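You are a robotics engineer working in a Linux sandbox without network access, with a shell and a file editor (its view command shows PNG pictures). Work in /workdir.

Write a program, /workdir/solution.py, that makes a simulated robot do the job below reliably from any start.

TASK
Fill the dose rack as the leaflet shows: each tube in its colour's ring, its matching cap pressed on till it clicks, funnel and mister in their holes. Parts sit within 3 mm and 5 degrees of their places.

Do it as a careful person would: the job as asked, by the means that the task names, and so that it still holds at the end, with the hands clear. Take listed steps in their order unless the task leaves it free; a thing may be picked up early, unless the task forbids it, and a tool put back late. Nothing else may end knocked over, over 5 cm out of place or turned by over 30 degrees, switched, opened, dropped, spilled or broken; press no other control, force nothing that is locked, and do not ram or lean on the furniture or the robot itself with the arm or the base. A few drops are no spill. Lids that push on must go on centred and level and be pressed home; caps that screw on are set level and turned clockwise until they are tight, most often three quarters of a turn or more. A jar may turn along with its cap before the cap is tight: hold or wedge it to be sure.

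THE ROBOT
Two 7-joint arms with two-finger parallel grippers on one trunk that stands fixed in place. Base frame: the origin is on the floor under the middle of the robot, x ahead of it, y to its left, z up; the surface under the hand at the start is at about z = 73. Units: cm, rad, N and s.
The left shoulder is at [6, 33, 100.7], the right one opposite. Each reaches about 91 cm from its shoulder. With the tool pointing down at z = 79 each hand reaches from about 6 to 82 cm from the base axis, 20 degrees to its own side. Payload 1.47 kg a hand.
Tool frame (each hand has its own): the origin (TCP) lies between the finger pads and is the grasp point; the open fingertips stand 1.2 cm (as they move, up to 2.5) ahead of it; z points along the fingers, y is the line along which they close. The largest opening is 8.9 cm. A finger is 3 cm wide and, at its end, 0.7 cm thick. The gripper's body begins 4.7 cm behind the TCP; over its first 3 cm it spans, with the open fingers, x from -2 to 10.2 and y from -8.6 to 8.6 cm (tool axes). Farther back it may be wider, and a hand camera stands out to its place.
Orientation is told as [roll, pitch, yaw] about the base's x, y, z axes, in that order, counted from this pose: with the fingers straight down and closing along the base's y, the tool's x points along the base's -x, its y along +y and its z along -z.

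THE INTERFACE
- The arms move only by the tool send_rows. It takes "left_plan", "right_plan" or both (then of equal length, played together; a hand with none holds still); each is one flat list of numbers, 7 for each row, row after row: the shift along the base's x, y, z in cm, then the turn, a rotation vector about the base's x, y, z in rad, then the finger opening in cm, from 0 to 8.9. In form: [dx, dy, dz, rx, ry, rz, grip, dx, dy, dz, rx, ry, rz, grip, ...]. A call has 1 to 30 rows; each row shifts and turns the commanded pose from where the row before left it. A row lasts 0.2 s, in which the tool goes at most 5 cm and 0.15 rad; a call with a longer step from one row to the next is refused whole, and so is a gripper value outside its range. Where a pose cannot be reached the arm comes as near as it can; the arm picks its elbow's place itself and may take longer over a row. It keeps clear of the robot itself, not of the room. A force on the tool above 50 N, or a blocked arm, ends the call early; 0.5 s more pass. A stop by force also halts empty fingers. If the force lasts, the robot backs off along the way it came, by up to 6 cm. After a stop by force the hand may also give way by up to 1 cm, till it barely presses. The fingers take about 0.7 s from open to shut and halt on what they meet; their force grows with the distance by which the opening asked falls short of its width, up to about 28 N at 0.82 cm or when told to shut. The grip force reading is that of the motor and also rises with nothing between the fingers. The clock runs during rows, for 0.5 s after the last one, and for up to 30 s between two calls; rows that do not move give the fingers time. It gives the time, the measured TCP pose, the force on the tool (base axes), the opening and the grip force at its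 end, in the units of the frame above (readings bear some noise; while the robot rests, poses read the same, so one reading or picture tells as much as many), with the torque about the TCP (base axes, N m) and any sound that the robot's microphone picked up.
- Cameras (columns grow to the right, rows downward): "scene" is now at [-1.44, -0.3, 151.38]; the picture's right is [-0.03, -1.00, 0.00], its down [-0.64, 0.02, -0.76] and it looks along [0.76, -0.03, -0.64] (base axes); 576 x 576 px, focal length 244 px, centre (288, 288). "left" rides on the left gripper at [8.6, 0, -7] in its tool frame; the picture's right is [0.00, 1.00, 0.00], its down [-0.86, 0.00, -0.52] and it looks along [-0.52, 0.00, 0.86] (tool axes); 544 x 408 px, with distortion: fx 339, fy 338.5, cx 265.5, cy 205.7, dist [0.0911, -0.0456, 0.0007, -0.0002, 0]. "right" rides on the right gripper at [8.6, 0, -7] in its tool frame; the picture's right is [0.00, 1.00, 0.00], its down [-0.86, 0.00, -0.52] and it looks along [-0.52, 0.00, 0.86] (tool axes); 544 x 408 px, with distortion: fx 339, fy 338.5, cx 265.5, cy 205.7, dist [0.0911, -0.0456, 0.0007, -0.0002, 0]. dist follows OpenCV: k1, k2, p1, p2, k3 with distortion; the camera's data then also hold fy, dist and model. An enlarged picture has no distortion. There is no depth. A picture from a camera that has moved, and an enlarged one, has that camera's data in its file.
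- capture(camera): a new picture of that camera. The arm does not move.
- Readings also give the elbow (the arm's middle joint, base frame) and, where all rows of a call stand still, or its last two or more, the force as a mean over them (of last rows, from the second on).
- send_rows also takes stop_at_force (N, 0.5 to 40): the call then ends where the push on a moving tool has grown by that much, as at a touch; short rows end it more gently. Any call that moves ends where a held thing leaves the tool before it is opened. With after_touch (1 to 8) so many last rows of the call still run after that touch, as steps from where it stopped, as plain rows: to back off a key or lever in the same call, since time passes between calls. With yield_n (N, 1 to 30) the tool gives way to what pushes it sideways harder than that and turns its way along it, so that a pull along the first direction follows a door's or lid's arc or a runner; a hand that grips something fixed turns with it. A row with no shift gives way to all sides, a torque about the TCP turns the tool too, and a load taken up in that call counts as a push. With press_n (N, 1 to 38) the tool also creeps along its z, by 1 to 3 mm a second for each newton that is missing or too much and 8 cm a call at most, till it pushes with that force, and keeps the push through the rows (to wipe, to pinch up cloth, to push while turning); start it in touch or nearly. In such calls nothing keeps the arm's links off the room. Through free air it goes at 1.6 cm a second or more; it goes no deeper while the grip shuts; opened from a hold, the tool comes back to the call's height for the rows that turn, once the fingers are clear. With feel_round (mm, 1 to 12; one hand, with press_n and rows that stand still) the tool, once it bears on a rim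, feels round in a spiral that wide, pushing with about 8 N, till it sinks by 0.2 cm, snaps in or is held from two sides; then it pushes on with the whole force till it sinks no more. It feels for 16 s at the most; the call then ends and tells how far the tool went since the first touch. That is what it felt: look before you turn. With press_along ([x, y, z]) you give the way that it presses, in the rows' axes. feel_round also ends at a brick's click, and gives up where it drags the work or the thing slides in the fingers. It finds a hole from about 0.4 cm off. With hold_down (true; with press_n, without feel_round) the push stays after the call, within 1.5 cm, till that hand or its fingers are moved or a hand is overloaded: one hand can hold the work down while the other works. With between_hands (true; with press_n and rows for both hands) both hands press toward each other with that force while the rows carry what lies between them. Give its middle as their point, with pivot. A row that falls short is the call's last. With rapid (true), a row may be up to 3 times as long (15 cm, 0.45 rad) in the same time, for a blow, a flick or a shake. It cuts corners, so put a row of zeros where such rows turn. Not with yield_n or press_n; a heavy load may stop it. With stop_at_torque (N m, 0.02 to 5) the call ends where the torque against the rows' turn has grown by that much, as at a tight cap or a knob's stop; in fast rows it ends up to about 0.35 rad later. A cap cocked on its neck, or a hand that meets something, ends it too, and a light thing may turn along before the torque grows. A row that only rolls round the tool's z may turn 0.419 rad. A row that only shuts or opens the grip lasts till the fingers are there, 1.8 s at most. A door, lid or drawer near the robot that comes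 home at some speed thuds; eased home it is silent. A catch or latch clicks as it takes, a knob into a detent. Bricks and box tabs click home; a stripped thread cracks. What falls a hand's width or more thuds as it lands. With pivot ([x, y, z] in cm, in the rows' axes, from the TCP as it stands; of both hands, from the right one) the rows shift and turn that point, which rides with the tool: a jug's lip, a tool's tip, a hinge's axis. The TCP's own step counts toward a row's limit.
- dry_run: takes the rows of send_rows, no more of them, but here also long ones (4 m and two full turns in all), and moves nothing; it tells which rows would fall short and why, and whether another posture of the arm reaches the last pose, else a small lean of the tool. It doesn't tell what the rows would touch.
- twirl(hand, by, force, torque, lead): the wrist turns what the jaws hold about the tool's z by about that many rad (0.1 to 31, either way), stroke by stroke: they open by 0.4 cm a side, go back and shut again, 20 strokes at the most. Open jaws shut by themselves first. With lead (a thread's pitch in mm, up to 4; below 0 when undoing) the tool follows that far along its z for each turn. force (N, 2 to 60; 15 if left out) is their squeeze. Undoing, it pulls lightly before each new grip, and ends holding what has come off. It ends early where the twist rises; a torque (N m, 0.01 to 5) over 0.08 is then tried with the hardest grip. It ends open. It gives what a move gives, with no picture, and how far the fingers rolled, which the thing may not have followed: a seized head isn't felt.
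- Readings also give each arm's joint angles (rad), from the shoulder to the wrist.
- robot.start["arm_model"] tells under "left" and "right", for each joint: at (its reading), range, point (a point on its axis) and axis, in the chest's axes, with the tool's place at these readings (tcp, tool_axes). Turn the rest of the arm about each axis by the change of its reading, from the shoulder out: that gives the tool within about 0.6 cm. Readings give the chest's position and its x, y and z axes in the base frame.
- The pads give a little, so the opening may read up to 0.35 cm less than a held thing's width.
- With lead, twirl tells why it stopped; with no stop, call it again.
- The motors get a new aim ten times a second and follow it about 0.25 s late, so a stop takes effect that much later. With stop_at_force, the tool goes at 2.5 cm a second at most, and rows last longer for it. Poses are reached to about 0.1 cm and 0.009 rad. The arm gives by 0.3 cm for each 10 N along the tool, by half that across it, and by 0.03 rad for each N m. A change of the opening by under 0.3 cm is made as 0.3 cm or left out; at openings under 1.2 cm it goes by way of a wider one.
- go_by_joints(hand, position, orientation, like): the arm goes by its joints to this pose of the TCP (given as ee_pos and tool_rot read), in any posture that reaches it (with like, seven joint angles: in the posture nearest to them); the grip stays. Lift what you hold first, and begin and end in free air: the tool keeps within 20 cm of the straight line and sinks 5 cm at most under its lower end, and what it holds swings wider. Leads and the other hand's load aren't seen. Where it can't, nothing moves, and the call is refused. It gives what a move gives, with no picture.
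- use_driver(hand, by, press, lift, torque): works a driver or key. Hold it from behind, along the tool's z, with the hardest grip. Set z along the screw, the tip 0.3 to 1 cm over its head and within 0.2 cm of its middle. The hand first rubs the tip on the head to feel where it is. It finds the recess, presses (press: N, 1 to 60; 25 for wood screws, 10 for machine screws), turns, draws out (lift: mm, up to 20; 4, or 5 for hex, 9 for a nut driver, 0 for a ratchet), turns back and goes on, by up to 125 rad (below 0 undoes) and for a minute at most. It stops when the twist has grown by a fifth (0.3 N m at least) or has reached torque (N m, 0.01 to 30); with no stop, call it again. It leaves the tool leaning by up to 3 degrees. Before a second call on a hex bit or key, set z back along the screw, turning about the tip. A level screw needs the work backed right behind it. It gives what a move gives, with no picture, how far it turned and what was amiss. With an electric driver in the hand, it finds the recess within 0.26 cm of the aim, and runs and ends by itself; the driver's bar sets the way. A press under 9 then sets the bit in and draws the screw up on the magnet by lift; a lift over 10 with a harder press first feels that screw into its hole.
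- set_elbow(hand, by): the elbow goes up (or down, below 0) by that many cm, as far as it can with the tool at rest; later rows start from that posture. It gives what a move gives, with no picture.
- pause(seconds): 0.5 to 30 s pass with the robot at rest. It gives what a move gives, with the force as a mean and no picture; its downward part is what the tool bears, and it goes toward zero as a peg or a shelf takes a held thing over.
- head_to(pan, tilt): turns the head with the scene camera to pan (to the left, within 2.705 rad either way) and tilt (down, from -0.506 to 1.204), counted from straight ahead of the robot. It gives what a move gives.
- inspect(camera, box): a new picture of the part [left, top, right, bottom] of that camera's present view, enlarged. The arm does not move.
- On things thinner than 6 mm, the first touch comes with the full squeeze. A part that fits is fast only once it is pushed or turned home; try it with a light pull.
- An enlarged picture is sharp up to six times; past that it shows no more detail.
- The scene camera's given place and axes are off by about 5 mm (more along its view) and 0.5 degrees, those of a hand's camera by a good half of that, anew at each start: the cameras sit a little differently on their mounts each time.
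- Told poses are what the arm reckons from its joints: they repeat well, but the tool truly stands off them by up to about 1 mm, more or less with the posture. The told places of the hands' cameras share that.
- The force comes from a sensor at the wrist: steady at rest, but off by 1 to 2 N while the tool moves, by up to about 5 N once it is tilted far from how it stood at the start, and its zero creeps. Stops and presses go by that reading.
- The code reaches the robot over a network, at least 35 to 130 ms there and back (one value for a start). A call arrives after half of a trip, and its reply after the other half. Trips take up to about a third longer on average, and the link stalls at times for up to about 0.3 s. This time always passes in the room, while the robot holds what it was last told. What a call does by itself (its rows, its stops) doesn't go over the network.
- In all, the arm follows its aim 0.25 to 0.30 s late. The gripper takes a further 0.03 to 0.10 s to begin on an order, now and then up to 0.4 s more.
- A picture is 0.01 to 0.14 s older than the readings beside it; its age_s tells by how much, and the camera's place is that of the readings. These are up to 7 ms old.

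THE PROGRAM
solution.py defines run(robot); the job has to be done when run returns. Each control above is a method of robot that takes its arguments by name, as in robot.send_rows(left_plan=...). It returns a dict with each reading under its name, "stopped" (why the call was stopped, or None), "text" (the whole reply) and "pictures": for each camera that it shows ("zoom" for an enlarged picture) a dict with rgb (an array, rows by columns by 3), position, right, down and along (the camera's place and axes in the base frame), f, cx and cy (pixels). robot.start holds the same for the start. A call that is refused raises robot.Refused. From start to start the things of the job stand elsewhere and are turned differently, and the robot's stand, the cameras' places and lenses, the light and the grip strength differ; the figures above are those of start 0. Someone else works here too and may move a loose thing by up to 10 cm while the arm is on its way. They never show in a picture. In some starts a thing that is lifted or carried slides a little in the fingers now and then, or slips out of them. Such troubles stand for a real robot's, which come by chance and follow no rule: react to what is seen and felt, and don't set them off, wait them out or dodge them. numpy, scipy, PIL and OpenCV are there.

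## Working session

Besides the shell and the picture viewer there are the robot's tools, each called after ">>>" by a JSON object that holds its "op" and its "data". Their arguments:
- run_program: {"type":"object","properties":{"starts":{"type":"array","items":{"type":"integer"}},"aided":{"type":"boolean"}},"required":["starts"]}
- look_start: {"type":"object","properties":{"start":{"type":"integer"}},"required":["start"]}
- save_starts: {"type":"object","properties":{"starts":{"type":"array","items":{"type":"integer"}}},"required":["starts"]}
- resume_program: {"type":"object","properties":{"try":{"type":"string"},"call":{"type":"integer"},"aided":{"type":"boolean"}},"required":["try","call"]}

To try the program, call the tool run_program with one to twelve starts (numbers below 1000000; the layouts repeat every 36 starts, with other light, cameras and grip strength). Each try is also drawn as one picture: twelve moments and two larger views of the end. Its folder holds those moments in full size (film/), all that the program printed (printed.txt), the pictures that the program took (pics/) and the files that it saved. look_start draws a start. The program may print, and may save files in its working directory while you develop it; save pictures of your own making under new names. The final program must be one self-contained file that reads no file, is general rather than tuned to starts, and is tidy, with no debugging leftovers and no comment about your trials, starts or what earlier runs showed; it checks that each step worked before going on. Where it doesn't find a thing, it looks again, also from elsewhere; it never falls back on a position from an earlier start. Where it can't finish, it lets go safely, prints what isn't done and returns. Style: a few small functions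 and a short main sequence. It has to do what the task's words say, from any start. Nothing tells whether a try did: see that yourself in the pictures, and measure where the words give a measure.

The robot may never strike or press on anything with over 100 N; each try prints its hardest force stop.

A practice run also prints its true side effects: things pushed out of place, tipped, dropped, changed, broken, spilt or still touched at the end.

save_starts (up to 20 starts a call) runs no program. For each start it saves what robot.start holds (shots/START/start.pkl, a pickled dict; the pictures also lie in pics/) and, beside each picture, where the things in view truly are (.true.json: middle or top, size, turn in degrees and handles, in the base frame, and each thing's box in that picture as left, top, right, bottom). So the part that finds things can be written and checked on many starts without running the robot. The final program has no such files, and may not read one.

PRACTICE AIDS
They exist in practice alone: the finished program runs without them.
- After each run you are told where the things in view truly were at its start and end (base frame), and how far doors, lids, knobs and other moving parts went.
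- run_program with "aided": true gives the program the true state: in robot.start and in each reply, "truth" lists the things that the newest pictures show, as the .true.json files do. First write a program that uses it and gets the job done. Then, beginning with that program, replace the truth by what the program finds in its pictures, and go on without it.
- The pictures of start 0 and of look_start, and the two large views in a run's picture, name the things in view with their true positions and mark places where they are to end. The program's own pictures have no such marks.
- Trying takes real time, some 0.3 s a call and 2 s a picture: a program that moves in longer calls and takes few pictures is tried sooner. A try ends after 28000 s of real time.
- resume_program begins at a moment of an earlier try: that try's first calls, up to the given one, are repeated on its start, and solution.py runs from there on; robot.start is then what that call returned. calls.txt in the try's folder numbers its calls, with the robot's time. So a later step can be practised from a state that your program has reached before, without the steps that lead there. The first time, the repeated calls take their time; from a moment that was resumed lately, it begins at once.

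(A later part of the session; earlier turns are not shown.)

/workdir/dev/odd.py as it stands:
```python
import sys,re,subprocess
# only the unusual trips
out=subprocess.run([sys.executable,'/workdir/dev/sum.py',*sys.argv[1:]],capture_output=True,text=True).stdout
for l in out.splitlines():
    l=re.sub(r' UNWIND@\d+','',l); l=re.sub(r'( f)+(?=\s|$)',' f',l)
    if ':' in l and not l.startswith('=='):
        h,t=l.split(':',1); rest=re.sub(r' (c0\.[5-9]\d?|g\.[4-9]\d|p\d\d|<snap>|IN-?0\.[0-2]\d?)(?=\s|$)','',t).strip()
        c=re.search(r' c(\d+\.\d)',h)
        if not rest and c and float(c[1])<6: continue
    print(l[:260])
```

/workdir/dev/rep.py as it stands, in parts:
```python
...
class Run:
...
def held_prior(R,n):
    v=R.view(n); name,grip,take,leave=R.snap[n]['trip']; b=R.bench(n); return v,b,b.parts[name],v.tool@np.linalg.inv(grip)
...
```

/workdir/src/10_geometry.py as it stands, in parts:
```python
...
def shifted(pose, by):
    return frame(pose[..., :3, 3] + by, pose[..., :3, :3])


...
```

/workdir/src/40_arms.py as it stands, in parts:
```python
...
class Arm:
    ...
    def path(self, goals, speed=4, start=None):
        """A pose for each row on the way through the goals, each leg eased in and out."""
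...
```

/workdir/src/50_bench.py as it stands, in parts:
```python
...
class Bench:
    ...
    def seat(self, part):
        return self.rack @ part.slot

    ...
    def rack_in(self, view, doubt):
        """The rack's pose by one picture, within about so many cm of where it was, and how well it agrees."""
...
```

>>> {"op": "run_program", "data": {"starts": [157,163,166,170,171,172,174,175]}}

```text
start 157: the program ran to its end; ended at 953 s after 471 calls; force stops 0; side effects: none; picture: runs/018_start157/film.png
truly, at the start (base frame, cm): walnut dose rack middle [61.5, -7.5, 75.7], turned -90.0 degrees; red dose tube middle [80.2, -35.9, 78.2], turned 128.0 degrees; yellow dose tube middle [71.0, -14.5, 78.2], turned 4.0 degrees; blue dose tube middle [76.8, -27.5, 78.2], turned 152.0 degrees; pink dose tube middle [67.4, 14.7, 78.2], turned 44.0 degrees; green dose tube middle [85.4, 24.3, 77.2], turned 121.0 degrees; purple dose tube middle [76.4, -20.4, 78.2], turned -2.0 degrees; orange dose tube middle [87.7, -27.0, 74.8], turned 91.0 degrees; white dose tube middle [71.6, 26.0, 78.2], turned 127.0 degrees; bean funnel middle [72.4, -46.4, 76.8], turned 142.0 degrees; bean mister middle [78.0, 25.5, 77.8], turned 99.0 degrees; red tube cap middle [57.2, 31.2, 75.0], turned -65.0 degrees; yellow tube cap middle [51.9, -30.4, 75.0], turned -40.0 degrees; blue tube cap middle [48.7, 28.6, 74.5], turned 134.0 degrees; pink tube cap middle [60.7, -27.5, 75.0], turned 140.0 degrees; green tube cap middle [47.9, -41.7, 74.0], turned -8.0 degrees
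truly, at the end (base frame, cm): walnut dose rack middle [61.5, -7.5, 75.7], turned -90.0 degrees; red dose tube middle [58.6, 4.0, 79.5], turned 85.0 degrees; yellow dose tube middle [58.6, -1.5, 79.5], turned 74.0 degrees; blue dose tube middle [58.6, -7.2, 79.5], turned 85.0 degrees; pink dose tube middle [58.6, -12.9, 79.5], turned 130.0 degrees; green dose tube middle [64.6, 4.2, 79.5], turned 74.0 degrees; purple dose tube middle [64.6, -1.6, 79.5], turned 69.0 degrees; orange dose tube middle [64.6, -7.2, 79.5], turned -115.0 degrees; white dose tube middle [64.6, -12.9, 79.5], turned 56.0 degrees; bean funnel middle [64.5, -19.1, 78.1], turned -25.0 degrees; bean mister middle [58.3, -19.1, 79.1], turned 14.0 degrees; red tube cap middle [58.6, 4.0, 84.0], turned 144.0 degrees; yellow tube cap middle [58.6, -1.5, 84.0], turned -71.0 degrees; blue tube cap middle [58.6, -7.2, 84.0], turned -177.0 degrees; pink tube cap middle [58.6, -12.9, 84.0], turned -112.0 degrees; green tube cap middle [64.6, 4.2, 84.0], turned -100.0 degrees
The rack is filled.

start 163: the program ran to its end; ended at 944 s after 492 calls; force stops 0; side effects: none; picture: runs/018_start163/film.png
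truly, at the start (base frame, cm): walnut dose rack middle [52.7, 1.1, 75.4], turned 28.0 degrees; red dose tube middle [62.6, -26.3, 78.2], turned -74.0 degrees; yellow dose tube middle [68.4, 23.7, 78.2], turned 163.0 degrees; blue dose tube middle [74.5, -10.5, 78.2], turned -51.0 degrees; pink dose tube middle [73.0, 5.5, 78.2], turned 144.0 degrees; green dose tube middle [76.4, 40.1, 78.2], turned 142.0 degrees; purple dose tube middle [74.4, -24.9, 78.2], turned -144.0 degrees; orange dose tube middle [66.0, -21.0, 78.2], turned -2.0 degrees; white dose tube middle [65.8, 50.3, 74.8], turned -178.0 degrees; bean funnel middle [74.8, -37.0, 76.8], turned 53.0 degrees; bean mister middle [78.2, 34.0, 76.8], turned -116.0 degrees; red tube cap middle [52.8, 37.7, 75.0], turned -10.0 degrees; yellow tube cap middle [49.2, -19.0, 75.0], turned -90.0 degrees; blue tube cap middle [51.9, 26.8, 75.0], turned 125.0 degrees; pink tube cap middle [55.4, -23.7, 75.0], turned 147.0 degrees; green tube cap middle [44.0, -32.8, 74.6], turned 151.0 degrees
truly, at the end (base frame, cm): walnut dose rack middle [52.7, 1.1, 75.4], turned 28.0 degrees; red dose tube middle [43.8, -6.9, 78.8], turned 18.0 degrees; yellow dose tube middle [48.8, -4.3, 79.0], turned 139.0 degrees; blue dose tube middle [53.9, -1.6, 79.2], turned -2.0 degrees; pink dose tube middle [58.8, 1.1, 79.3], turned 98.0 degrees; green dose tube middle [41.0, -1.6, 78.7], turned -6.0 degrees; purple dose tube middle [46.0, 1.1, 78.9], turned 93.0 degrees; orange dose tube middle [51.0, 3.7, 79.1], turned -86.0 degrees; white dose tube middle [56.1, 6.3, 79.3], turned -108.0 degrees; bean funnel middle [61.7, 9.1, 78.1], turned -134.0 degrees; bean mister middle [64.3, 3.6, 79.2], turned 118.0 degrees; red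 tube cap middle [43.6, -6.9, 83.3], turned -15.0 degrees; yellow tube cap middle [48.7, -4.3, 83.5], turned -70.0 degrees; blue tube cap middle [53.7, -1.6, 83.7], turned 149.0 degrees; pink tube cap middle [58.6, 1.1, 83.9], turned -131.0 degrees; green tube cap middle [40.9, -1.6, 83.2], turned -20.0 degrees
The rack is filled.

start 166: the program ran to its end; ended at 710 s after 394 calls; force stops 0; side effects: none; picture: runs/018_start166/film.png
truly, at the start (base frame, cm): walnut dose rack middle [53.2, 13.9, 75.3], turned 1.0 degrees; red dose tube middle [74.2, -10.6, 78.2], turned -21.0 degrees; yellow dose tube middle [74.0, 15.0, 78.2], turned 100.0 degrees; blue dose tube middle [67.0, -10.0, 78.2], turned 165.0 degrees; pink dose tube middle [73.6, 21.5, 78.2], turned -18.0 degrees; green dose tube middle [67.9, 34.2, 78.2], turned 59.0 degrees; purple dose tube middle [66.2, -4.1, 78.2], turned -80.0 degrees; orange dose tube middle [62.6, -20.0, 78.2], turned 123.0 degrees; white dose tube middle [65.4, 53.4, 77.2], turned 162.0 degrees; bean funnel middle [68.1, -30.5, 76.8], turned 1.0 degrees; bean mister middle [62.5, 36.0, 77.8], turned -35.0 degrees; red tube cap middle [43.0, 43.9, 74.0], turned -147.0 degrees; yellow tube cap middle [42.4, -19.1, 74.0], turned 61.0 degrees; blue tube cap middle [43.7, 33.7, 74.5], turned -86.0 degrees; pink tube cap middle [56.7, -21.5, 75.0], turned -90.0 degrees; green tube cap middle [56.7, -14.0, 75.0], turned -90.0 degrees
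truly, at the end (base frame, cm): walnut dose rack middle [53.3, 13.9, 75.3], turned 1.0 degrees; red dose tube middle [41.7, 10.6, 78.7], turned 96.0 degrees; yellow dose tube middle [47.4, 10.7, 78.9], turned 161.0 degrees; blue dose tube middle [53.1, 11.0, 79.1], turned 142.0 degrees; pink dose tube middle [58.9, 11.2, 79.2], turned -68.0 degrees; green dose tube middle [41.5, 16.6, 78.7], turned -78.0 degrees; purple dose tube middle [47.2, 16.7, 78.9], turned -29.0 degrees; orange dose tube middle [52.9, 16.9, 79.1], turned 63.0 degrees; white dose tube middle [58.6, 17.0, 79.2], turned 162.0 degrees; bean funnel middle [64.7, 17.1, 78.1], turned -56.0 degrees; bean mister middle [64.9, 10.9, 79.0], turned -63.0 degrees; red tube cap middle [41.6, 10.6, 83.2], turned -115.0 degrees; yellow tube cap middle [47.2, 10.7, 83.4], turned 20.0 degrees; blue tube cap middle [53.0, 11.0, 83.6], turned 45.0 degrees; pink tube cap middle [58.7, 11.2, 83.8], turned -112.0 degrees; green tube cap middle [41.4, 16.6, 83.2], turned -73.0 degrees
The rack is filled.

start 170: the program ran to its end; ended at 773 s after 413 calls; force stops 0; side effects: none; picture: runs/018_start170/film.png
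truly, at the start (base frame, cm): walnut dose rack middle [56.5, 2.5, 75.7], turned -90.0 degrees; red dose tube middle [62.4, -24.8, 78.2], turned 24.0 degrees; yellow dose tube middle [69.0, 15.2, 78.2], turned 4.0 degrees; blue dose tube middle [72.9, -16.4, 78.2], turned 92.0 degrees; pink dose tube middle [73.8, -0.2, 78.2], turned 56.0 degrees; green dose tube middle [69.5, 37.6, 78.2], turned 130.0 degrees; purple dose tube middle [71.9, -7.8, 78.2], turned 173.0 degrees; orange dose tube middle [61.9, -17.2, 78.2], turned 102.0 degrees; white dose tube middle [61.0, 28.1, 78.2], turned 75.0 degrees; bean funnel middle [59.4, -44.0, 75.1], turned -39.0 degrees; bean mister middle [79.0, 33.3, 76.8], turned -147.0 degrees; red tube cap middle [42.6, 34.9, 74.0], turned -66.0 degrees; yellow tube cap middle [53.3, -32.4, 75.0], turned -115.0 degrees; blue tube cap middle [51.8, 25.5, 75.0], turned -159.0 degrees; pink tube cap middle [55.6, -23.6, 75.0], turned 17.0 degrees; green tube cap middle [40.2, -22.9, 74.0], turned -117.0 degrees
truly, at the end (base frame, cm): walnut dose rack middle [56.5, 2.5, 75.7], turned -90.0 degrees; red dose tube middle [53.5, 14.1, 79.5], turned 52.0 degrees; yellow dose tube middle [53.5, 8.5, 79.5], turned -31.0 degrees; blue dose tube middle [53.6, 2.7, 79.5], turned -5.0 degrees; pink dose tube middle [53.6, -2.9, 79.5], turned -39.0 degrees; green dose tube middle [59.6, 14.1, 79.5], turned 24.0 degrees; purple dose tube middle [59.6, 8.4, 79.5], turned -125.0 degrees; orange dose tube middle [59.6, 2.7, 79.5], turned -64.0 degrees; white dose tube middle [59.6, -2.9, 79.5], turned 40.0 degrees; bean funnel middle [59.4, -9.2, 78.1], turned 162.0 degrees; bean mister middle [53.3, -9.2, 79.1], turned -49.0 degrees; red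 tube cap middle [53.5, 14.1, 84.0], turned -121.0 degrees; yellow tube cap middle [53.5, 8.5, 84.0], turned -138.0 degrees; blue tube cap middle [53.6, 2.7, 84.0], turned 25.0 degrees; pink tube cap middle [53.6, -2.9, 84.0], turned -11.0 degrees; green tube cap middle [59.6, 14.1, 84.0], turned 174.0 degrees
The rack is filled.

start 171: the program ran to its end; ended at 840 s after 439 calls; force stops 0; side effects: none; picture: runs/018_start171/film.png
truly, at the start (base frame, cm): walnut dose rack middle [56.7, 0.3, 75.7], turned -48.0 degrees; red dose tube middle [64.4, -21.1, 78.2], turned -89.0 degrees; yellow dose tube middle [73.5, 20.9, 78.2], turned -124.0 degrees; blue dose tube middle [74.0, -25.1, 78.2], turned -124.0 degrees; pink dose tube middle [78.3, 13.8, 78.2], turned 21.0 degrees; green dose tube middle [87.5, 36.1, 74.8], turned -87.0 degrees; purple dose tube middle [78.3, -8.9, 78.2], turned 16.0 degrees; orange dose tube middle [75.7, -16.9, 78.2], turned -3.0 degrees; white dose tube middle [72.0, 40.1, 78.2], turned -15.0 degrees; bean funnel middle [74.1, -42.5, 75.1], turned 23.0 degrees; bean mister middle [77.2, 43.8, 77.8], turned -177.0 degrees; red tube cap middle [54.4, 20.8, 75.0], turned 118.0 degrees; yellow tube cap middle [56.7, -35.1, 75.0], turned -85.0 degrees; blue tube cap middle [55.0, 43.6, 75.0], turned 147.0 degrees; pink tube cap middle [47.6, -31.4, 74.0], turned -78.0 degrees; green tube cap middle [55.9, -26.7, 75.0], turned -145.0 degrees
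truly, at the end (base frame, cm): walnut dose rack middle [56.8, 0.3, 75.7], turned -48.0 degrees; red dose tube middle [46.8, 6.9, 79.5], turned -98.0 degrees; yellow dose tube middle [50.6, 2.6, 79.5], turned -79.0 degrees; blue dose tube middle [54.4, -1.5, 79.5], turned -177.0 degrees; pink dose tube middle [58.3, -5.8, 79.5], turned 35.0 degrees; green dose tube middle [51.3, 11.0, 79.5], turned -116.0 degrees; purple dose tube middle [55.1, 6.7, 79.5], turned -64.0 degrees; orange dose tube middle [58.9, 2.5, 79.5], turned 95.0 degrees; white dose tube middle [62.7, -1.9, 79.5], turned -119.0 degrees; bean funnel middle [66.6, -6.5, 78.1], turned 167.0 degrees; bean mister middle [62.1, -10.5, 79.1], turned 124.0 degrees; red tube cap middle [46.8, 6.9, 84.0], turned 29.0 degrees; yellow tube cap middle [50.6, 2.6, 84.0], turned 39.0 degrees; blue tube cap middle [54.4, -1.5, 84.0], turned 36.0 degrees; pink tube cap middle [58.3, -5.8, 84.0], turned -164.0 degrees; green tube cap middle [51.3, 11.0, 84.0], turned -35.0 degrees
The rack is filled.

start 172: the program ran to its end; ended at 872 s after 457 calls; force stops 0; side effects: none; picture: runs/018_start172/film.png
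truly, at the start (base frame, cm): walnut dose rack middle [59.5, 0.8, 75.7], turned -83.0 degrees; red dose tube middle [70.4, -19.8, 78.2], turned -9.0 degrees; yellow dose tube middle [66.6, 29.9, 78.2], turned -147.0 degrees; blue dose tube middle [88.0, -19.7, 74.8], turned 92.0 degrees; pink dose tube middle [72.8, 6.1, 78.2], turned 176.0 degrees; green dose tube middle [66.2, 39.2, 78.2], turned 155.0 degrees; purple dose tube middle [87.3, -12.2, 74.8], turned -88.0 degrees; orange dose tube middle [72.8, -4.2, 78.2], turned -156.0 degrees; white dose tube middle [75.2, 46.6, 78.2], turned 118.0 degrees; bean funnel middle [69.4, -33.6, 76.8], turned 155.0 degrees; bean mister middle [68.9, 54.1, 74.1], turned -3.0 degrees; red tube cap middle [55.1, 28.8, 75.0], turned 79.0 degrees; yellow tube cap middle [48.0, -26.9, 74.0], turned -79.0 degrees; blue tube cap middle [53.9, 39.4, 75.0], turned -6.0 degrees; pink tube cap middle [58.6, -20.7, 75.0], turned 161.0 degrees; green tube cap middle [48.0, -20.3, 74.0], turned 105.0 degrees
truly, at the end (base frame, cm): walnut dose rack middle [59.5, 0.8, 75.7], turned -83.0 degrees; red dose tube middle [55.2, 11.9, 79.5], turned -106.0 degrees; yellow dose tube middle [55.9, 6.3, 79.5], turned -101.0 degrees; blue dose tube middle [56.6, 0.6, 79.5], turned 113.0 degrees; pink dose tube middle [57.3, -5.0, 79.5], turned 164.0 degrees; green dose tube middle [61.2, 12.7, 79.5], turned 45.0 degrees; orange dose tube middle [62.6, 1.5, 79.5], turned -106.0 degrees; white dose tube middle [63.3, -4.3, 79.5], turned 62.0 degrees; bean funnel middle [63.8, -10.4, 78.1], turned 13.0 degrees; bean mister middle [57.7, -11.1, 79.1], turned -27.0 degrees; red tube cap middle [55.2, 11.9, 84.0], turned -83.0 degrees; yellow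 tube cap middle [55.9, 6.3, 84.0], turned -139.0 degrees; blue tube cap middle [56.6, 0.6, 84.0], turned -107.0 degrees; pink tube cap middle [57.3, -5.0, 84.0], turned -101.0 degrees; green tube cap middle [61.2, 12.7, 84.0], turned 56.0 degrees; purple tube cap middle [61.9, 7.0, 84.0], turned 92.0 degrees
The rack is filled.

start 174: the program ran to its end; ended at 1073 s after 498 calls; force stops 0; side effects: none; picture: runs/018_start174/film.png
truly, at the start (base frame, cm): walnut dose rack middle [56.5, 2.5, 75.7], turned -90.0 degrees; red dose tube middle [69.2, -13.5, 78.2], turned 72.0 degrees; yellow dose tube middle [70.4, 26.3, 78.2], turned 83.0 degrees; blue dose tube middle [59.8, -23.5, 78.2], turned 17.0 degrees; pink dose tube middle [71.0, 13.4, 78.2], turned 50.0 degrees; green dose tube middle [64.6, 51.0, 74.8], turned 3.0 degrees; purple dose tube middle [67.1, -25.2, 78.2], turned 151.0 degrees; orange dose tube middle [74.8, -20.0, 78.2], turned -89.0 degrees; white dose tube middle [71.6, 43.8, 78.2], turned -48.0 degrees; bean funnel middle [59.6, -38.3, 76.8], turned -41.0 degrees; bean mister middle [67.8, 32.4, 77.8], turned 7.0 degrees; red tube cap middle [47.8, 36.9, 75.0], turned 4.0 degrees; yellow tube cap middle [53.0, -18.5, 75.0], turned 52.0 degrees; blue tube cap middle [40.1, 34.2, 74.0], turned 89.0 degrees; pink tube cap middle [41.4, -31.7, 74.0], turned 113.0 degrees; green tube cap middle [41.0, -18.8, 74.0], turned -147.0 degrees
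truly, at the end (base frame, cm): walnut dose rack middle [56.5, 2.5, 75.7], turned -90.0 degrees; red dose tube middle [53.6, 14.0, 79.5], turned -44.0 degrees; yellow dose tube middle [53.6, 8.5, 79.5], turned 106.0 degrees; blue dose tube middle [53.6, 2.7, 79.5], turned -175.0 degrees; pink dose tube middle [53.5, -3.0, 79.5], turned 119.0 degrees; green dose tube middle [59.6, 14.1, 79.5], turned 127.0 degrees; purple dose tube middle [59.6, 8.5, 79.5], turned 41.0 degrees; orange dose tube middle [96.1, -14.7, 75.0], turned -152.0 degrees; white dose tube middle [59.6, -2.9, 79.5], turned -22.0 degrees; bean funnel middle [59.3, -9.2, 78.1], turned -148.0 degrees; bean mister middle [53.3, -9.1, 79.1], turned -126.0 degrees; red tube cap middle [53.6, 14.0, 84.0], turned -132.0 degrees; yellow tube cap middle [53.6, 8.5, 84.0], turned 24.0 degrees; blue tube cap middle [53.6, 2.7, 84.0], turned 93.0 degrees; pink tube cap middle [53.5, -3.0, 84.0], turned 127.0 degrees; green tube cap middle [59.6, 14.1, 84.0], turned 92.0 degrees
Not done: orange tube, orange cap

start 175: the program ran to its end; ended at 1120 s after 565 calls; force stops 0; side effects: none; picture: runs/018_start175/film.png
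truly, at the start (base frame, cm): walnut dose rack middle [60.9, -3.7, 75.3], turned 2.0 degrees; red dose tube middle [84.3, -18.2, 78.2], turned 40.0 degrees; yellow dose tube middle [80.2, 0.4, 78.2], turned 137.0 degrees; blue dose tube middle [68.6, -15.5, 78.2], turned 110.0 degrees; pink dose tube middle [85.1, -7.1, 78.2], turned -86.0 degrees; green dose tube middle [74.0, 41.0, 74.8], turned -2.0 degrees; purple dose tube middle [73.2, -23.3, 78.2], turned 12.0 degrees; orange dose tube middle [71.9, -33.2, 78.2], turned -157.0 degrees; white dose tube middle [72.5, 25.2, 78.2], turned 141.0 degrees; bean funnel middle [69.6, -54.3, 75.1], turned 142.0 degrees; bean mister middle [86.8, 24.2, 77.8], turned 64.0 degrees; red tube cap middle [52.7, 13.4, 74.0], turned -20.0 degrees; yellow tube cap middle [63.9, -46.2, 75.0], turned 132.0 degrees; blue tube cap middle [62.6, 34.2, 75.0], turned 124.0 degrees; pink tube cap middle [50.5, -38.4, 74.0], turned -152.0 degrees; green tube cap middle [65.3, -34.3, 75.0], turned 11.0 degrees
truly, at the end (base frame, cm): walnut dose rack middle [61.0, -3.7, 75.3], turned 2.0 degrees; red dose tube middle [49.4, -7.1, 78.6], turned -162.0 degrees; yellow dose tube middle [55.1, -6.9, 78.8], turned -123.0 degrees; blue dose tube middle [60.8, -6.7, 79.0], turned -149.0 degrees; pink dose tube middle [66.5, -6.4, 79.2], turned -51.0 degrees; green dose tube middle [49.1, -1.0, 78.6], turned -17.0 degrees; purple dose tube middle [54.9, -0.9, 78.8], turned 123.0 degrees; orange dose tube middle [60.6, -0.7, 79.0], turned 166.0 degrees; white dose tube middle [66.2, -0.5, 79.2], turned -155.0 degrees; bean funnel middle [48.7, 22.7, 75.8], turned -10.0 degrees; bean mister middle [72.5, -6.5, 79.0], turned -68.0 degrees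; red tube cap middle [49.2, -7.1, 83.1], turned -55.0 degrees; yellow tube cap middle [54.9, -6.9, 83.3], turned 109.0 degrees; blue tube cap middle [60.6, -6.7, 83.5], turned 161.0 degrees; pink tube cap middle [66.3, -6.4, 83.7], turned -135.0 degrees; green tube cap middle [49.0, -1.0, 83.1], turned 76.0 degrees
Not done: funnel
```

```bash
cd /workdir && cp solution.py mine/ok_018.py; python dev/odd.py 018 | grep -v "'none'" | cut -c1-210
```

```text
== 018_start157
 cal [61.5  -7.44 77.53] tilt0.1 az77 misfit 0.31  f
93 t208 blue tube right c3.0 beta10 [ 76.8 -27.3 74.0] stop [39.5 -4.5 73. ]: c0.85 g.81 setdown
110 t249 orange tube right c12.3 beta115 [ 83.4 -27. 74.7] tilt90.0 az2 stop [ 35.9 -17.3 74.7] tilt90.0 az-60: c0.79 g.82 setdown
127 t288 orange tube right c5.7 beta-50 [ 35.9 -17.2 74.7] tilt90.0 az-60: c0.79 g.65 g.24/SLID0.47 STRAYED@139 g.53/SLID0.68 STRAYED@142 g.68 g.63 feel INSERT-FAIL1.91 g.54/SLID0.69 TOUCHED@156 setdown
162 t382 orange tube right c7.0 beta50 [ 35.0 -17.5 74.7] tilt90.0 az-60 stop [ 38. -21. 73.]: c0.84 g.92 setdown
end 471 953 1474
== 018_start163
 cal [52.63  1.14 77.14] tilt2.2 az-179 misfit 0.43  f f(green cap 0.37) f f(green cap 0.37) f
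69 t147 white tube left c4.0 beta-50 [65.9 46.0 74.7] tilt89.9 az92: c0.95 STOP@75(the held thing left the tool; the commanded pose is now the ) TRAVELFAIL@75 setdown f
89 t186 white tube left c6.0 beta-50 [66.1 46.8 74.7] tilt89.9 az93: c0.94 g.49 g.45 feel IN0.0
312 t602 pink cap right c2.6 beta-0 [ 55.3 -23.7 73.9]: c0.83 FETCH-FAIL GONE scene ['pink cap'] f
429 t801 funnel right c1.5 beta-0 [ 74.7 -37.0 73.9]: c0.89 g.88 g.87 feel p10 INSERT-FAIL1.82 g.87 g.88 feel p10 INSERT-FAIL1.82 g.47/SLID0.87 STRAYED@456 g.87 setdown
475 t902 funnel right c1.5 beta-0 [ 74.7 -37.0 74. ]: c0.89 g.86 g.88 feel IN-0.26
end 492 944 1512
== 018_start166
 cal [53.13 13.9  76.98] tilt1.8 az178 misfit 0.73  f
302 t554 yellow cap left c2.6 beta-0 [ 42.3 -19.1 72.9]: c0.97 g.35 g.32 p16 <snap> IN-0.04
362 t647 funnel right c3.3 beta-10 [ 68.0 -30.4 74.0] stop [38. -9. 73.]: c0.86 g.90 setdown
end 394 710 1149
== 018_start170
 cal [56.54  2.48 77.56] tilt0.1 az130 misfit 0.6  f
94 t200 green tube left c0.0 beta-0 [69.5 37.5 74. ]: c0.72 g.62/SLID0.71 g.58/SLID0.70 IN0.0
114 t231 white cap right c3.2 beta-0 [ 47.9 -25.7 74.0]: c0.94 FETCH-FAIL GONE scene ['white cap'] f
171 t330 purple cap right c2.8 beta-0 [43.9 18.5 73.9]: c0.9 FETCH-FAIL
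178 t342 purple cap right c3.7 beta10 [44.8 18.5 73.7] tilt41.9 az179: c0.83 g.55/SLID0.77 STRAYED@186 g.75 g.72 p16 <snap> IN-0.11
276 t526 red tube right c0.9 beta-0 [ 62.4 -24.8 74.0]: c0.84 g.68 g.55/SLID0.62 IN0.03
end 413 772 1219
== 018_start171
 cal [56.75  0.28 77.52] tilt0.1 az70 misfit 0.58  f f(mister 3 0.17) f f(mister 3 0.17) f
117 t248 green tube left c7.3 beta115 [83.2 35.9 74.7] tilt89.9 az2 stop [ 34.3 -12.6 74.7] tilt90.0 az30: c0.74 g.91 setdown
345 t666 yellow cap right c2.9 beta-0 [ 56.7 -35.1 73.9]: c0.83 g.77 g.81 p16 p27 <snap> IN-0.34
364 t700 red cap left c2.5 beta-0 [54.4 20.8 74.0]: c0.93 g.78 g.71 p16 <snap> IN-0.55
405 t762 funnel right c7.0 beta-90 [ 73.1 -40.0 74.1] tilt72.3 az-67 stop [36.6 -8.1 74.2] tilt72.5 az-60: c0.85 g.86 setdown
end 439 839 1286
== 018_start172
 cal [59.45  0.81 77.54] tilt0.0 az-46 misfit 0.41  f
75 t162 purple tube right c8.4 beta115 [ 83.0 -12.4 74.7] tilt90.0 az2 stop [40.1 -3.6 74.7] tilt90.0 az120: c0.87 g.92 setdown
111 t246 green tube left c0.0 beta-0 [66.1 39.1 74.0]: c0.7 g.59 g.57/SLID0.65 IN-0.04
149 t306 orange cap right c3.7 beta10 [49.3 22.2 73.0] tilt12.3 az131: c0.86 FETCH-FAIL
157 t321 orange cap right c3.2 beta-0 [49.3 22.2 73.5] tilt29.7 az180: c0.87 g.19 g.20 p16 <snap> IN-0.08
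233 t454 blue tube right c8.0 beta115 [ 83.7 -19.8 74.7] tilt90.0 az2 stop [35.9 3.6 74.7] tilt90.0 az-60: c0.82 g.83 setdown
385 t720 mister left c9.7 beta90 [68.6 50.3 74.1] tilt90.1 az87 stop [36.1 -3.2 74.0] tilt90.0 az60: c0.76 g.68 setdown
401 t758 mister left c7.0 beta-50 [36.1 -3.2 74.0] tilt90.0 az60 stop [38. 0. 73.]: c0.84 g.57 setdown
end 457 872 1342
== 018_start174
 cal [56.46  2.59 77.51] tilt0.0 az-28 misfit 0.3  f
57 t132 orange tube right c0.2 beta10 [ 74.7 -19.8 74.0]: c0.81 STOP@63(the held thing left the tool; the commanded pose is now the ) TRAVELFAIL@63 setdown f
215 t455 pink tube left c0.2 beta10 [70.9 13.5 73.9]: c0.92 g.79/SLID0.85 g.78/SLID0.84 p10 INSERT-FAIL0.46 g.86 g.86 IN0.02
276 t585 red tube right c0.9 beta10 [ 69.1 -13.3 74.0]: c0.92 STOP@282(the held thing left the tool; the commanded pose is now the ) TRAVELFAIL@282 setdown f
431 t914 mister left c0.9 beta-0 [67.7 32.5 73.9]: c0.68 g.43 g.38 IN0.07
470 t1003 funnel right c0.7 beta-0 [ 59.6 -38.1 74. ]: c0.88 g.91 g.92 feel IN-0.11
end 498 1073 1584
== 018_start175
 cal [60.94 -3.62 77.04] tilt2.0 az-179 misfit 1.28  f f(funnel 3 0.47) f f(funnel 3 0.47) f(funnel 9 0.39) f(funnel 9 0.39)
221 t452 pink tube right c3.2 beta-40 [85.2 -7.0 73.9]: c0.87 g.50/SLID0.60 g.53 IN-0.01
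375 t727 mister left c6.4 beta-40 [86.8 24.2 74.0] stop [41. 16.5 73. ]: c0.79 g.42 setdown
450 t872 funnel right c5.7 beta-50 [ 69.2 -51.3 74.2] tilt72.6 az-105 stop [41. 16.5 73. ]: c0.82 g.84 setdown
466 t939 funnel right c1.5 beta10 [40.9 16.5 73. ]: c0.25 FETCH-FAIL
478 t962 funnel right c1.5 beta10 [42.0 15.8 73.0]: c0.25 FETCH-FAIL
489 t982 funnel left c2.3 beta10 [42.5 15.1 73. ]: c0.22 FETCH-FAIL
501 t1003 funnel right c2.9 beta-10 [42.9 15.4 73. ]: c0.26 FETCH-FAIL
513 t1026 funnel right c1.5 beta10 [43.5 16.3 73. ]: c0.24 FETCH-FAIL
524 t1046 funnel left c2.2 beta10 [43.3 15.5 72.9]: c0.21 FETCH-FAIL
535 t1064 funnel right c1.5 beta10 [43.1 16.4 73.0]: c0.26 FETCH-FAIL
546 t1083 funnel right c2.9 beta-10 [43.7 17.1 72.9]: c0.3 FETCH-FAIL
557 t1103 funnel right c2.8 beta-10 [44.4 17.3 72.8] tilt1.3 az151: c0.33 TOUCHED@561 FETCH-FAIL
end 565 1120 1655
```

```bash
cd /workdir && cat dev/sh.sh; . dev/sh.sh; show 018_start175 450 476 200; show 018_start163 434 448 260; show 018_start163 480 488 260; show 018_start170 171 180 160
```

```text
show () 
{ 
    awk -v a=$2 -v b=$3 '{n=substr($1,2)+0} n>=a&&n<=b' runs/$1/log.txt | cut -c1-${4:-250}
}
[450 t872 r1436] TRIP funnel right c5.7 beta-50 grip[-1.52  0.    6.04] from [ 69.27 -51.3   74.23] tilt72.6 az-105 stop [41.  16.5 73. ] tilt0.0 az0
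[452 t908 r1441]   confirm True [ 70.44 -51.72  74.25] tilt72.5 az-106 0.82
[454 t915 r1446]    send r {'stop_at_force': 5}  [68.97, -56.92, 77.59] F [0.3, -0.9, -0.1] o 6.88 []
[455 t917 r1449]   fetch True 5.55 [3.71 0.   5.16] tilt130.0 az-180
[457 t923 r1462]   grip True [ 3.61 -0.13  5.23] tilt130.0 az179 0.84 | [ 3.63 -0.14  5.21] tilt130.0 az179 0.85 |
[459 t931 r1475]    send r {'stop_at_force': 3}  [42.19, 15.23, 79.64] F [0.1, -0.8, -0.6] o 5.55 []
[460 t932 r1477]    send r {'stop_at_force': 3} STOP [42.16, 15.28, 79.16] F [0.2, -0.7, -0.4] o 5.55 []
[461 t933 r1479]   set down [40.99 16.5  73.  ] tilt0.0 az0
[465 t939 r1485]   rack s [61.   -3.63 76.95] tilt2.0 az-174 0.82
[466 t939 r1486] TRIP funnel right c1.5 beta10 grip[0.12 0.   6.91] from [40.99 16.5  73.  ] tilt0.0 az0 stop None
[469 t949 r1495]   confirm True [42.02 15.89 73.01] tilt0.0 az-61 0.25
[471 t954 r1498]    send r {'stop_at_force': 5}  [42.13, 15.83, 79.92] F [0.0, -0.8, -0.1] o 6.88 []
[473 t957 r1501]   fetch False 6.92 [-1.08  0.    6.82] tilt170.0 az0
[434 t814 r1253]   fetch True 5.56 [-0.02  0.01  5.88] tilt179.7 az-50
[436 t818 r1260]   grip True [-0.07 -0.01  5.9 ] tilt179.8 az-72 0.88 | [-0.07 -0.01  5.9 ] tilt179.8 az-66 0.88 |
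[436 t818 r1260]   rack r [52.62  1.19 77.11] tilt2.1 az-177 0.71
[436 t818 r1260]   seat [61.71  9.01 75.25] tilt2.1 az-177 held [61.62  8.91 86.97] tilt2.6 az174
[438 t824 r1267]    send r {'stop_at_force': 4}  [61.5, 8.99, 83.95] F [0.2, 0.1, -0.2] o 5.56 []
[439 t824 r1268]   grip True [-0.04 -0.03  5.87] tilt179.9 az-35 0.87 | [-0.05 -0.02  5.88] tilt179.5 az-41 0.88 |
[439 t824 r1268]   rack r [52.53  1.43 77.29] tilt2.4 az-175 0.5
[439 t824 r1268]   seat [61.61  9.29 75.5 ] tilt2.4 az-175 held [61.61  9.01 78.08] tilt1.5 az-172
[440 t827 r1272]    send r {'stop_at_force': 4} STOP [61.32, 9.33, 83.31] F [0.5, 0.0, 0.2] o 5.56 []
[441 t840 r1308]    send r {'press_n': 8, 'feel_round': 4}  [60.57, 10.0, 83.17] F [0.1, -0.2, 8.4] o 5.56 ['the right tool went since the first touch: [-0.77, 0.65, -0.12]']
[442 t842 r1313]    send r {'press_n': 10}  [60.59, 10.03, 83.16] F [0.2, 0.6, 9.3] o 5.56 []
[442 t842 r1313]   INSERT False gap 1.82 [60.84 10.04 77.29] tilt2.8 az-176
[446 t846 r1320]   grip True [0.08 0.04 5.75] tilt178.3 az-168 0.87 | [0.11 0.04 5.74] tilt178.0 az-176 0.87 |
[446 t846 r1320]   rack r [52.64  1.21 77.12] tilt2.1 az-177 0.72
[446 t846 r1320]   seat [61.72  9.04 75.27] tilt2.1 az-177 held [61.82  9.15 87.21] tilt3.7 az-156
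[448 t852 r1329]    send r {'stop_at_force': 4}  [61.44, 9.05, 83.63] F [0.4, 0.3, 0.0] o 5.56 []
[480 t915 r1446]   fetch True 5.52 [-0.03 -0.01  5.81] tilt179.7 az159
[482 t921 r1458]   grip True [-0.06 -0.01  5.85] tilt179.6 az152 0.86 | [-0.06 -0.01  5.86] tilt179.6 az149 0.86 |
[482 t921 r1458]   rack r [52.62  1.21 77.13] tilt2.1 az-177 0.72
[482 t921 r1458]   seat [61.71  9.04 75.28] tilt2.1 az-177 held [61.65  9.01 87.03] tilt2.3 az-163
[484 t927 r1468]    send r {'stop_at_force': 4}  [61.45, 9.01, 84.03] F [0.3, 0.1, -0.2] o 5.52 []
[485 t927 r1468]   grip True [ 0.01 -0.06  5.83] tilt179.5 az146 0.88 | [ 0.01 -0.06  5.84] tilt179.4 az158 0.88 |
[485 t927 r1468]   rack r [52.52  1.46 77.29] tilt2.4 az-176 0.53
[485 t927 r1468]   seat [61.59  9.32 75.49] tilt2.4 az-176 held [61.62  9.01 78.2 ] tilt2.1 az-174
[486 t930 r1475]    send r {'stop_at_force': 4} STOP [61.33, 9.4, 83.24] F [0.1, -0.1, 0.8] o 5.52 []
[487 t938 r1504]    send r {'press_n': 8, 'feel_round': 4} STOP [61.34, 9.07, 81.06] F [0.4, 0.3, -0.1] o 5.52 ['the right tool went since the first touch: [-0.03, -0.33, -2.19]', 'stopped in row 8 (right hand): it sank and bears again, or is held from two sid
[487 t938 r1504]   INSERT True gap -0.26 [61.71  9.03 75.24] tilt4.0 az178
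[171 t330 r554] TRIP purple cap right c2.8 beta-0 grip[0.   0.   2.91] from [43.91 18.53 73.99] tilt0.0 az37 stop None
[173 t337 r561]   confirm True [44.84 18.58 73.78] tilt41.9 az179 0.9
[173 t337 r561]   fetch False 5.2 [-0.    0.    2.91] tilt180.0 az180
[177 t342 r568]   rack s [56.56  2.47 77.53] tilt0.1 az-2 0.93
[178 t342 r570] TRIP purple cap right c3.7 beta10 grip[0.38 0.   3.15] from [44.84 18.58 73.78] tilt41.9 az179 stop None
```

```bash
cd /workdir && cat > dev/t_seat.py <<'E'
import os; os.environ['OMP_NUM_THREADS']='1'; os.environ['OPENBLAS_NUM_THREADS']='1'
exec(open('/workdir/dev/rep.py').read())
cv2.setNumThreads(1)
from multiprocessing import Pool
DOUBTS=(.3,.12,.06)
def job(nm):
    R=Run(nm); out=[]; seats=[]
    for l in open(R.dir+'/log.txt'):
        m=re.match(r'\[(\d+) .*?\] +(.*)',l)
        if not m: continue
        n,x=int(m[1]),m[2]
        if x.startswith('TRIP'): seats=[]
        if x.startswith('seat ['): seats.append((n,np.array(re.search(r'held \[(.*?)\]',x)[1].split(),float)))
        if x.startswith('INSERT True') and len(seats)>1:
            end=np.array(re.search(r'\[(.*?)\]',x)[1].split(),float); row=[]
            for k,held in seats[-2:]:
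                v,b,p,P=held_prior(R,k)
                if p.is_cap: break
                p.pose=shifted(P,held-P[:3,3])
                if not row: row.append([*(b.seat(p)[:3,3]-end)[:2],0])
                for d in DOUBTS:
                    rack,share=b.rack_in(v,d); row.append([*((rack@p.slot)[:3,3]-end)[:2],share])
            if row: out.append((nm,n,p.name,np.array(row)))
    return out
if __name__=='__main__':
    runs=[os.path.basename(d) for pre in sys.argv[1:] for d in sorted(glob.glob(f'/workdir/runs/{pre}*'))]
    with Pool(2) as P: res=sum(P.map(job,runs),[])
    for kind in('tube','mister','funnel'):
        E=np.array([np.hypot(r[3][:,0],r[3][:,1]) for r in res if kind in r[2]]); print(kind,len(E)); print(np.percentile(E,[50,90,100],axis=0)); print(' share min',np.min([r[3][:,2] for r in res if kind in r[2]],0))
    for r in res:
        e=np.hypot(r[3][:,0],r[3][:,1])
        if e.max()>.27: print(*r[:3],e,r[3][[1,4],2])
E
python dev/t_seat.py 014 015 018
```

```text
tube 158
[[0.09 0.07 0.07 0.07 0.06 0.06 0.06]
 [0.15 0.12 0.12 0.12 0.11 0.11 0.12]
 [0.59 0.52 0.52 0.5  0.56 0.56 0.56]]
 share min [0.   0.5  0.5  0.5  0.59 0.53 0.71]
mister 20
[[0.08 0.06 0.06 0.07 0.06 0.06 0.06]
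 [0.12 0.12 0.12 0.12 0.09 0.09 0.09]
 [0.18 0.15 0.15 0.15 0.12 0.11 0.12]]
 share min [0.   0.64 0.64 0.65 0.66 0.66 0.66]
funnel 19
[[0.1  0.08 0.08 0.08 0.07 0.07 0.07]
 [0.19 0.17 0.17 0.17 0.23 0.18 0.14]
 [0.26 0.21 0.19 0.18 0.31 0.22 0.2 ]]
 share min [0.   0.72 0.72 0.72 0.53 0.61 0.6 ]
015_start116 52 white tube [0.44 0.52 0.52 0.5  0.5  0.5  0.5 ] [0.91 0.92]
018_start163 101 white tube [0.59 0.5  0.5  0.5  0.56 0.56 0.56] [0.94 0.82]
018_start163 487 funnel [0.05 0.01 0.   0.01 0.31 0.05 0.04] [0.72 0.53]
018_start174 482 funnel [0.12 0.17 0.17 0.17 0.29 0.17 0.17] [0.81 0.68]
```

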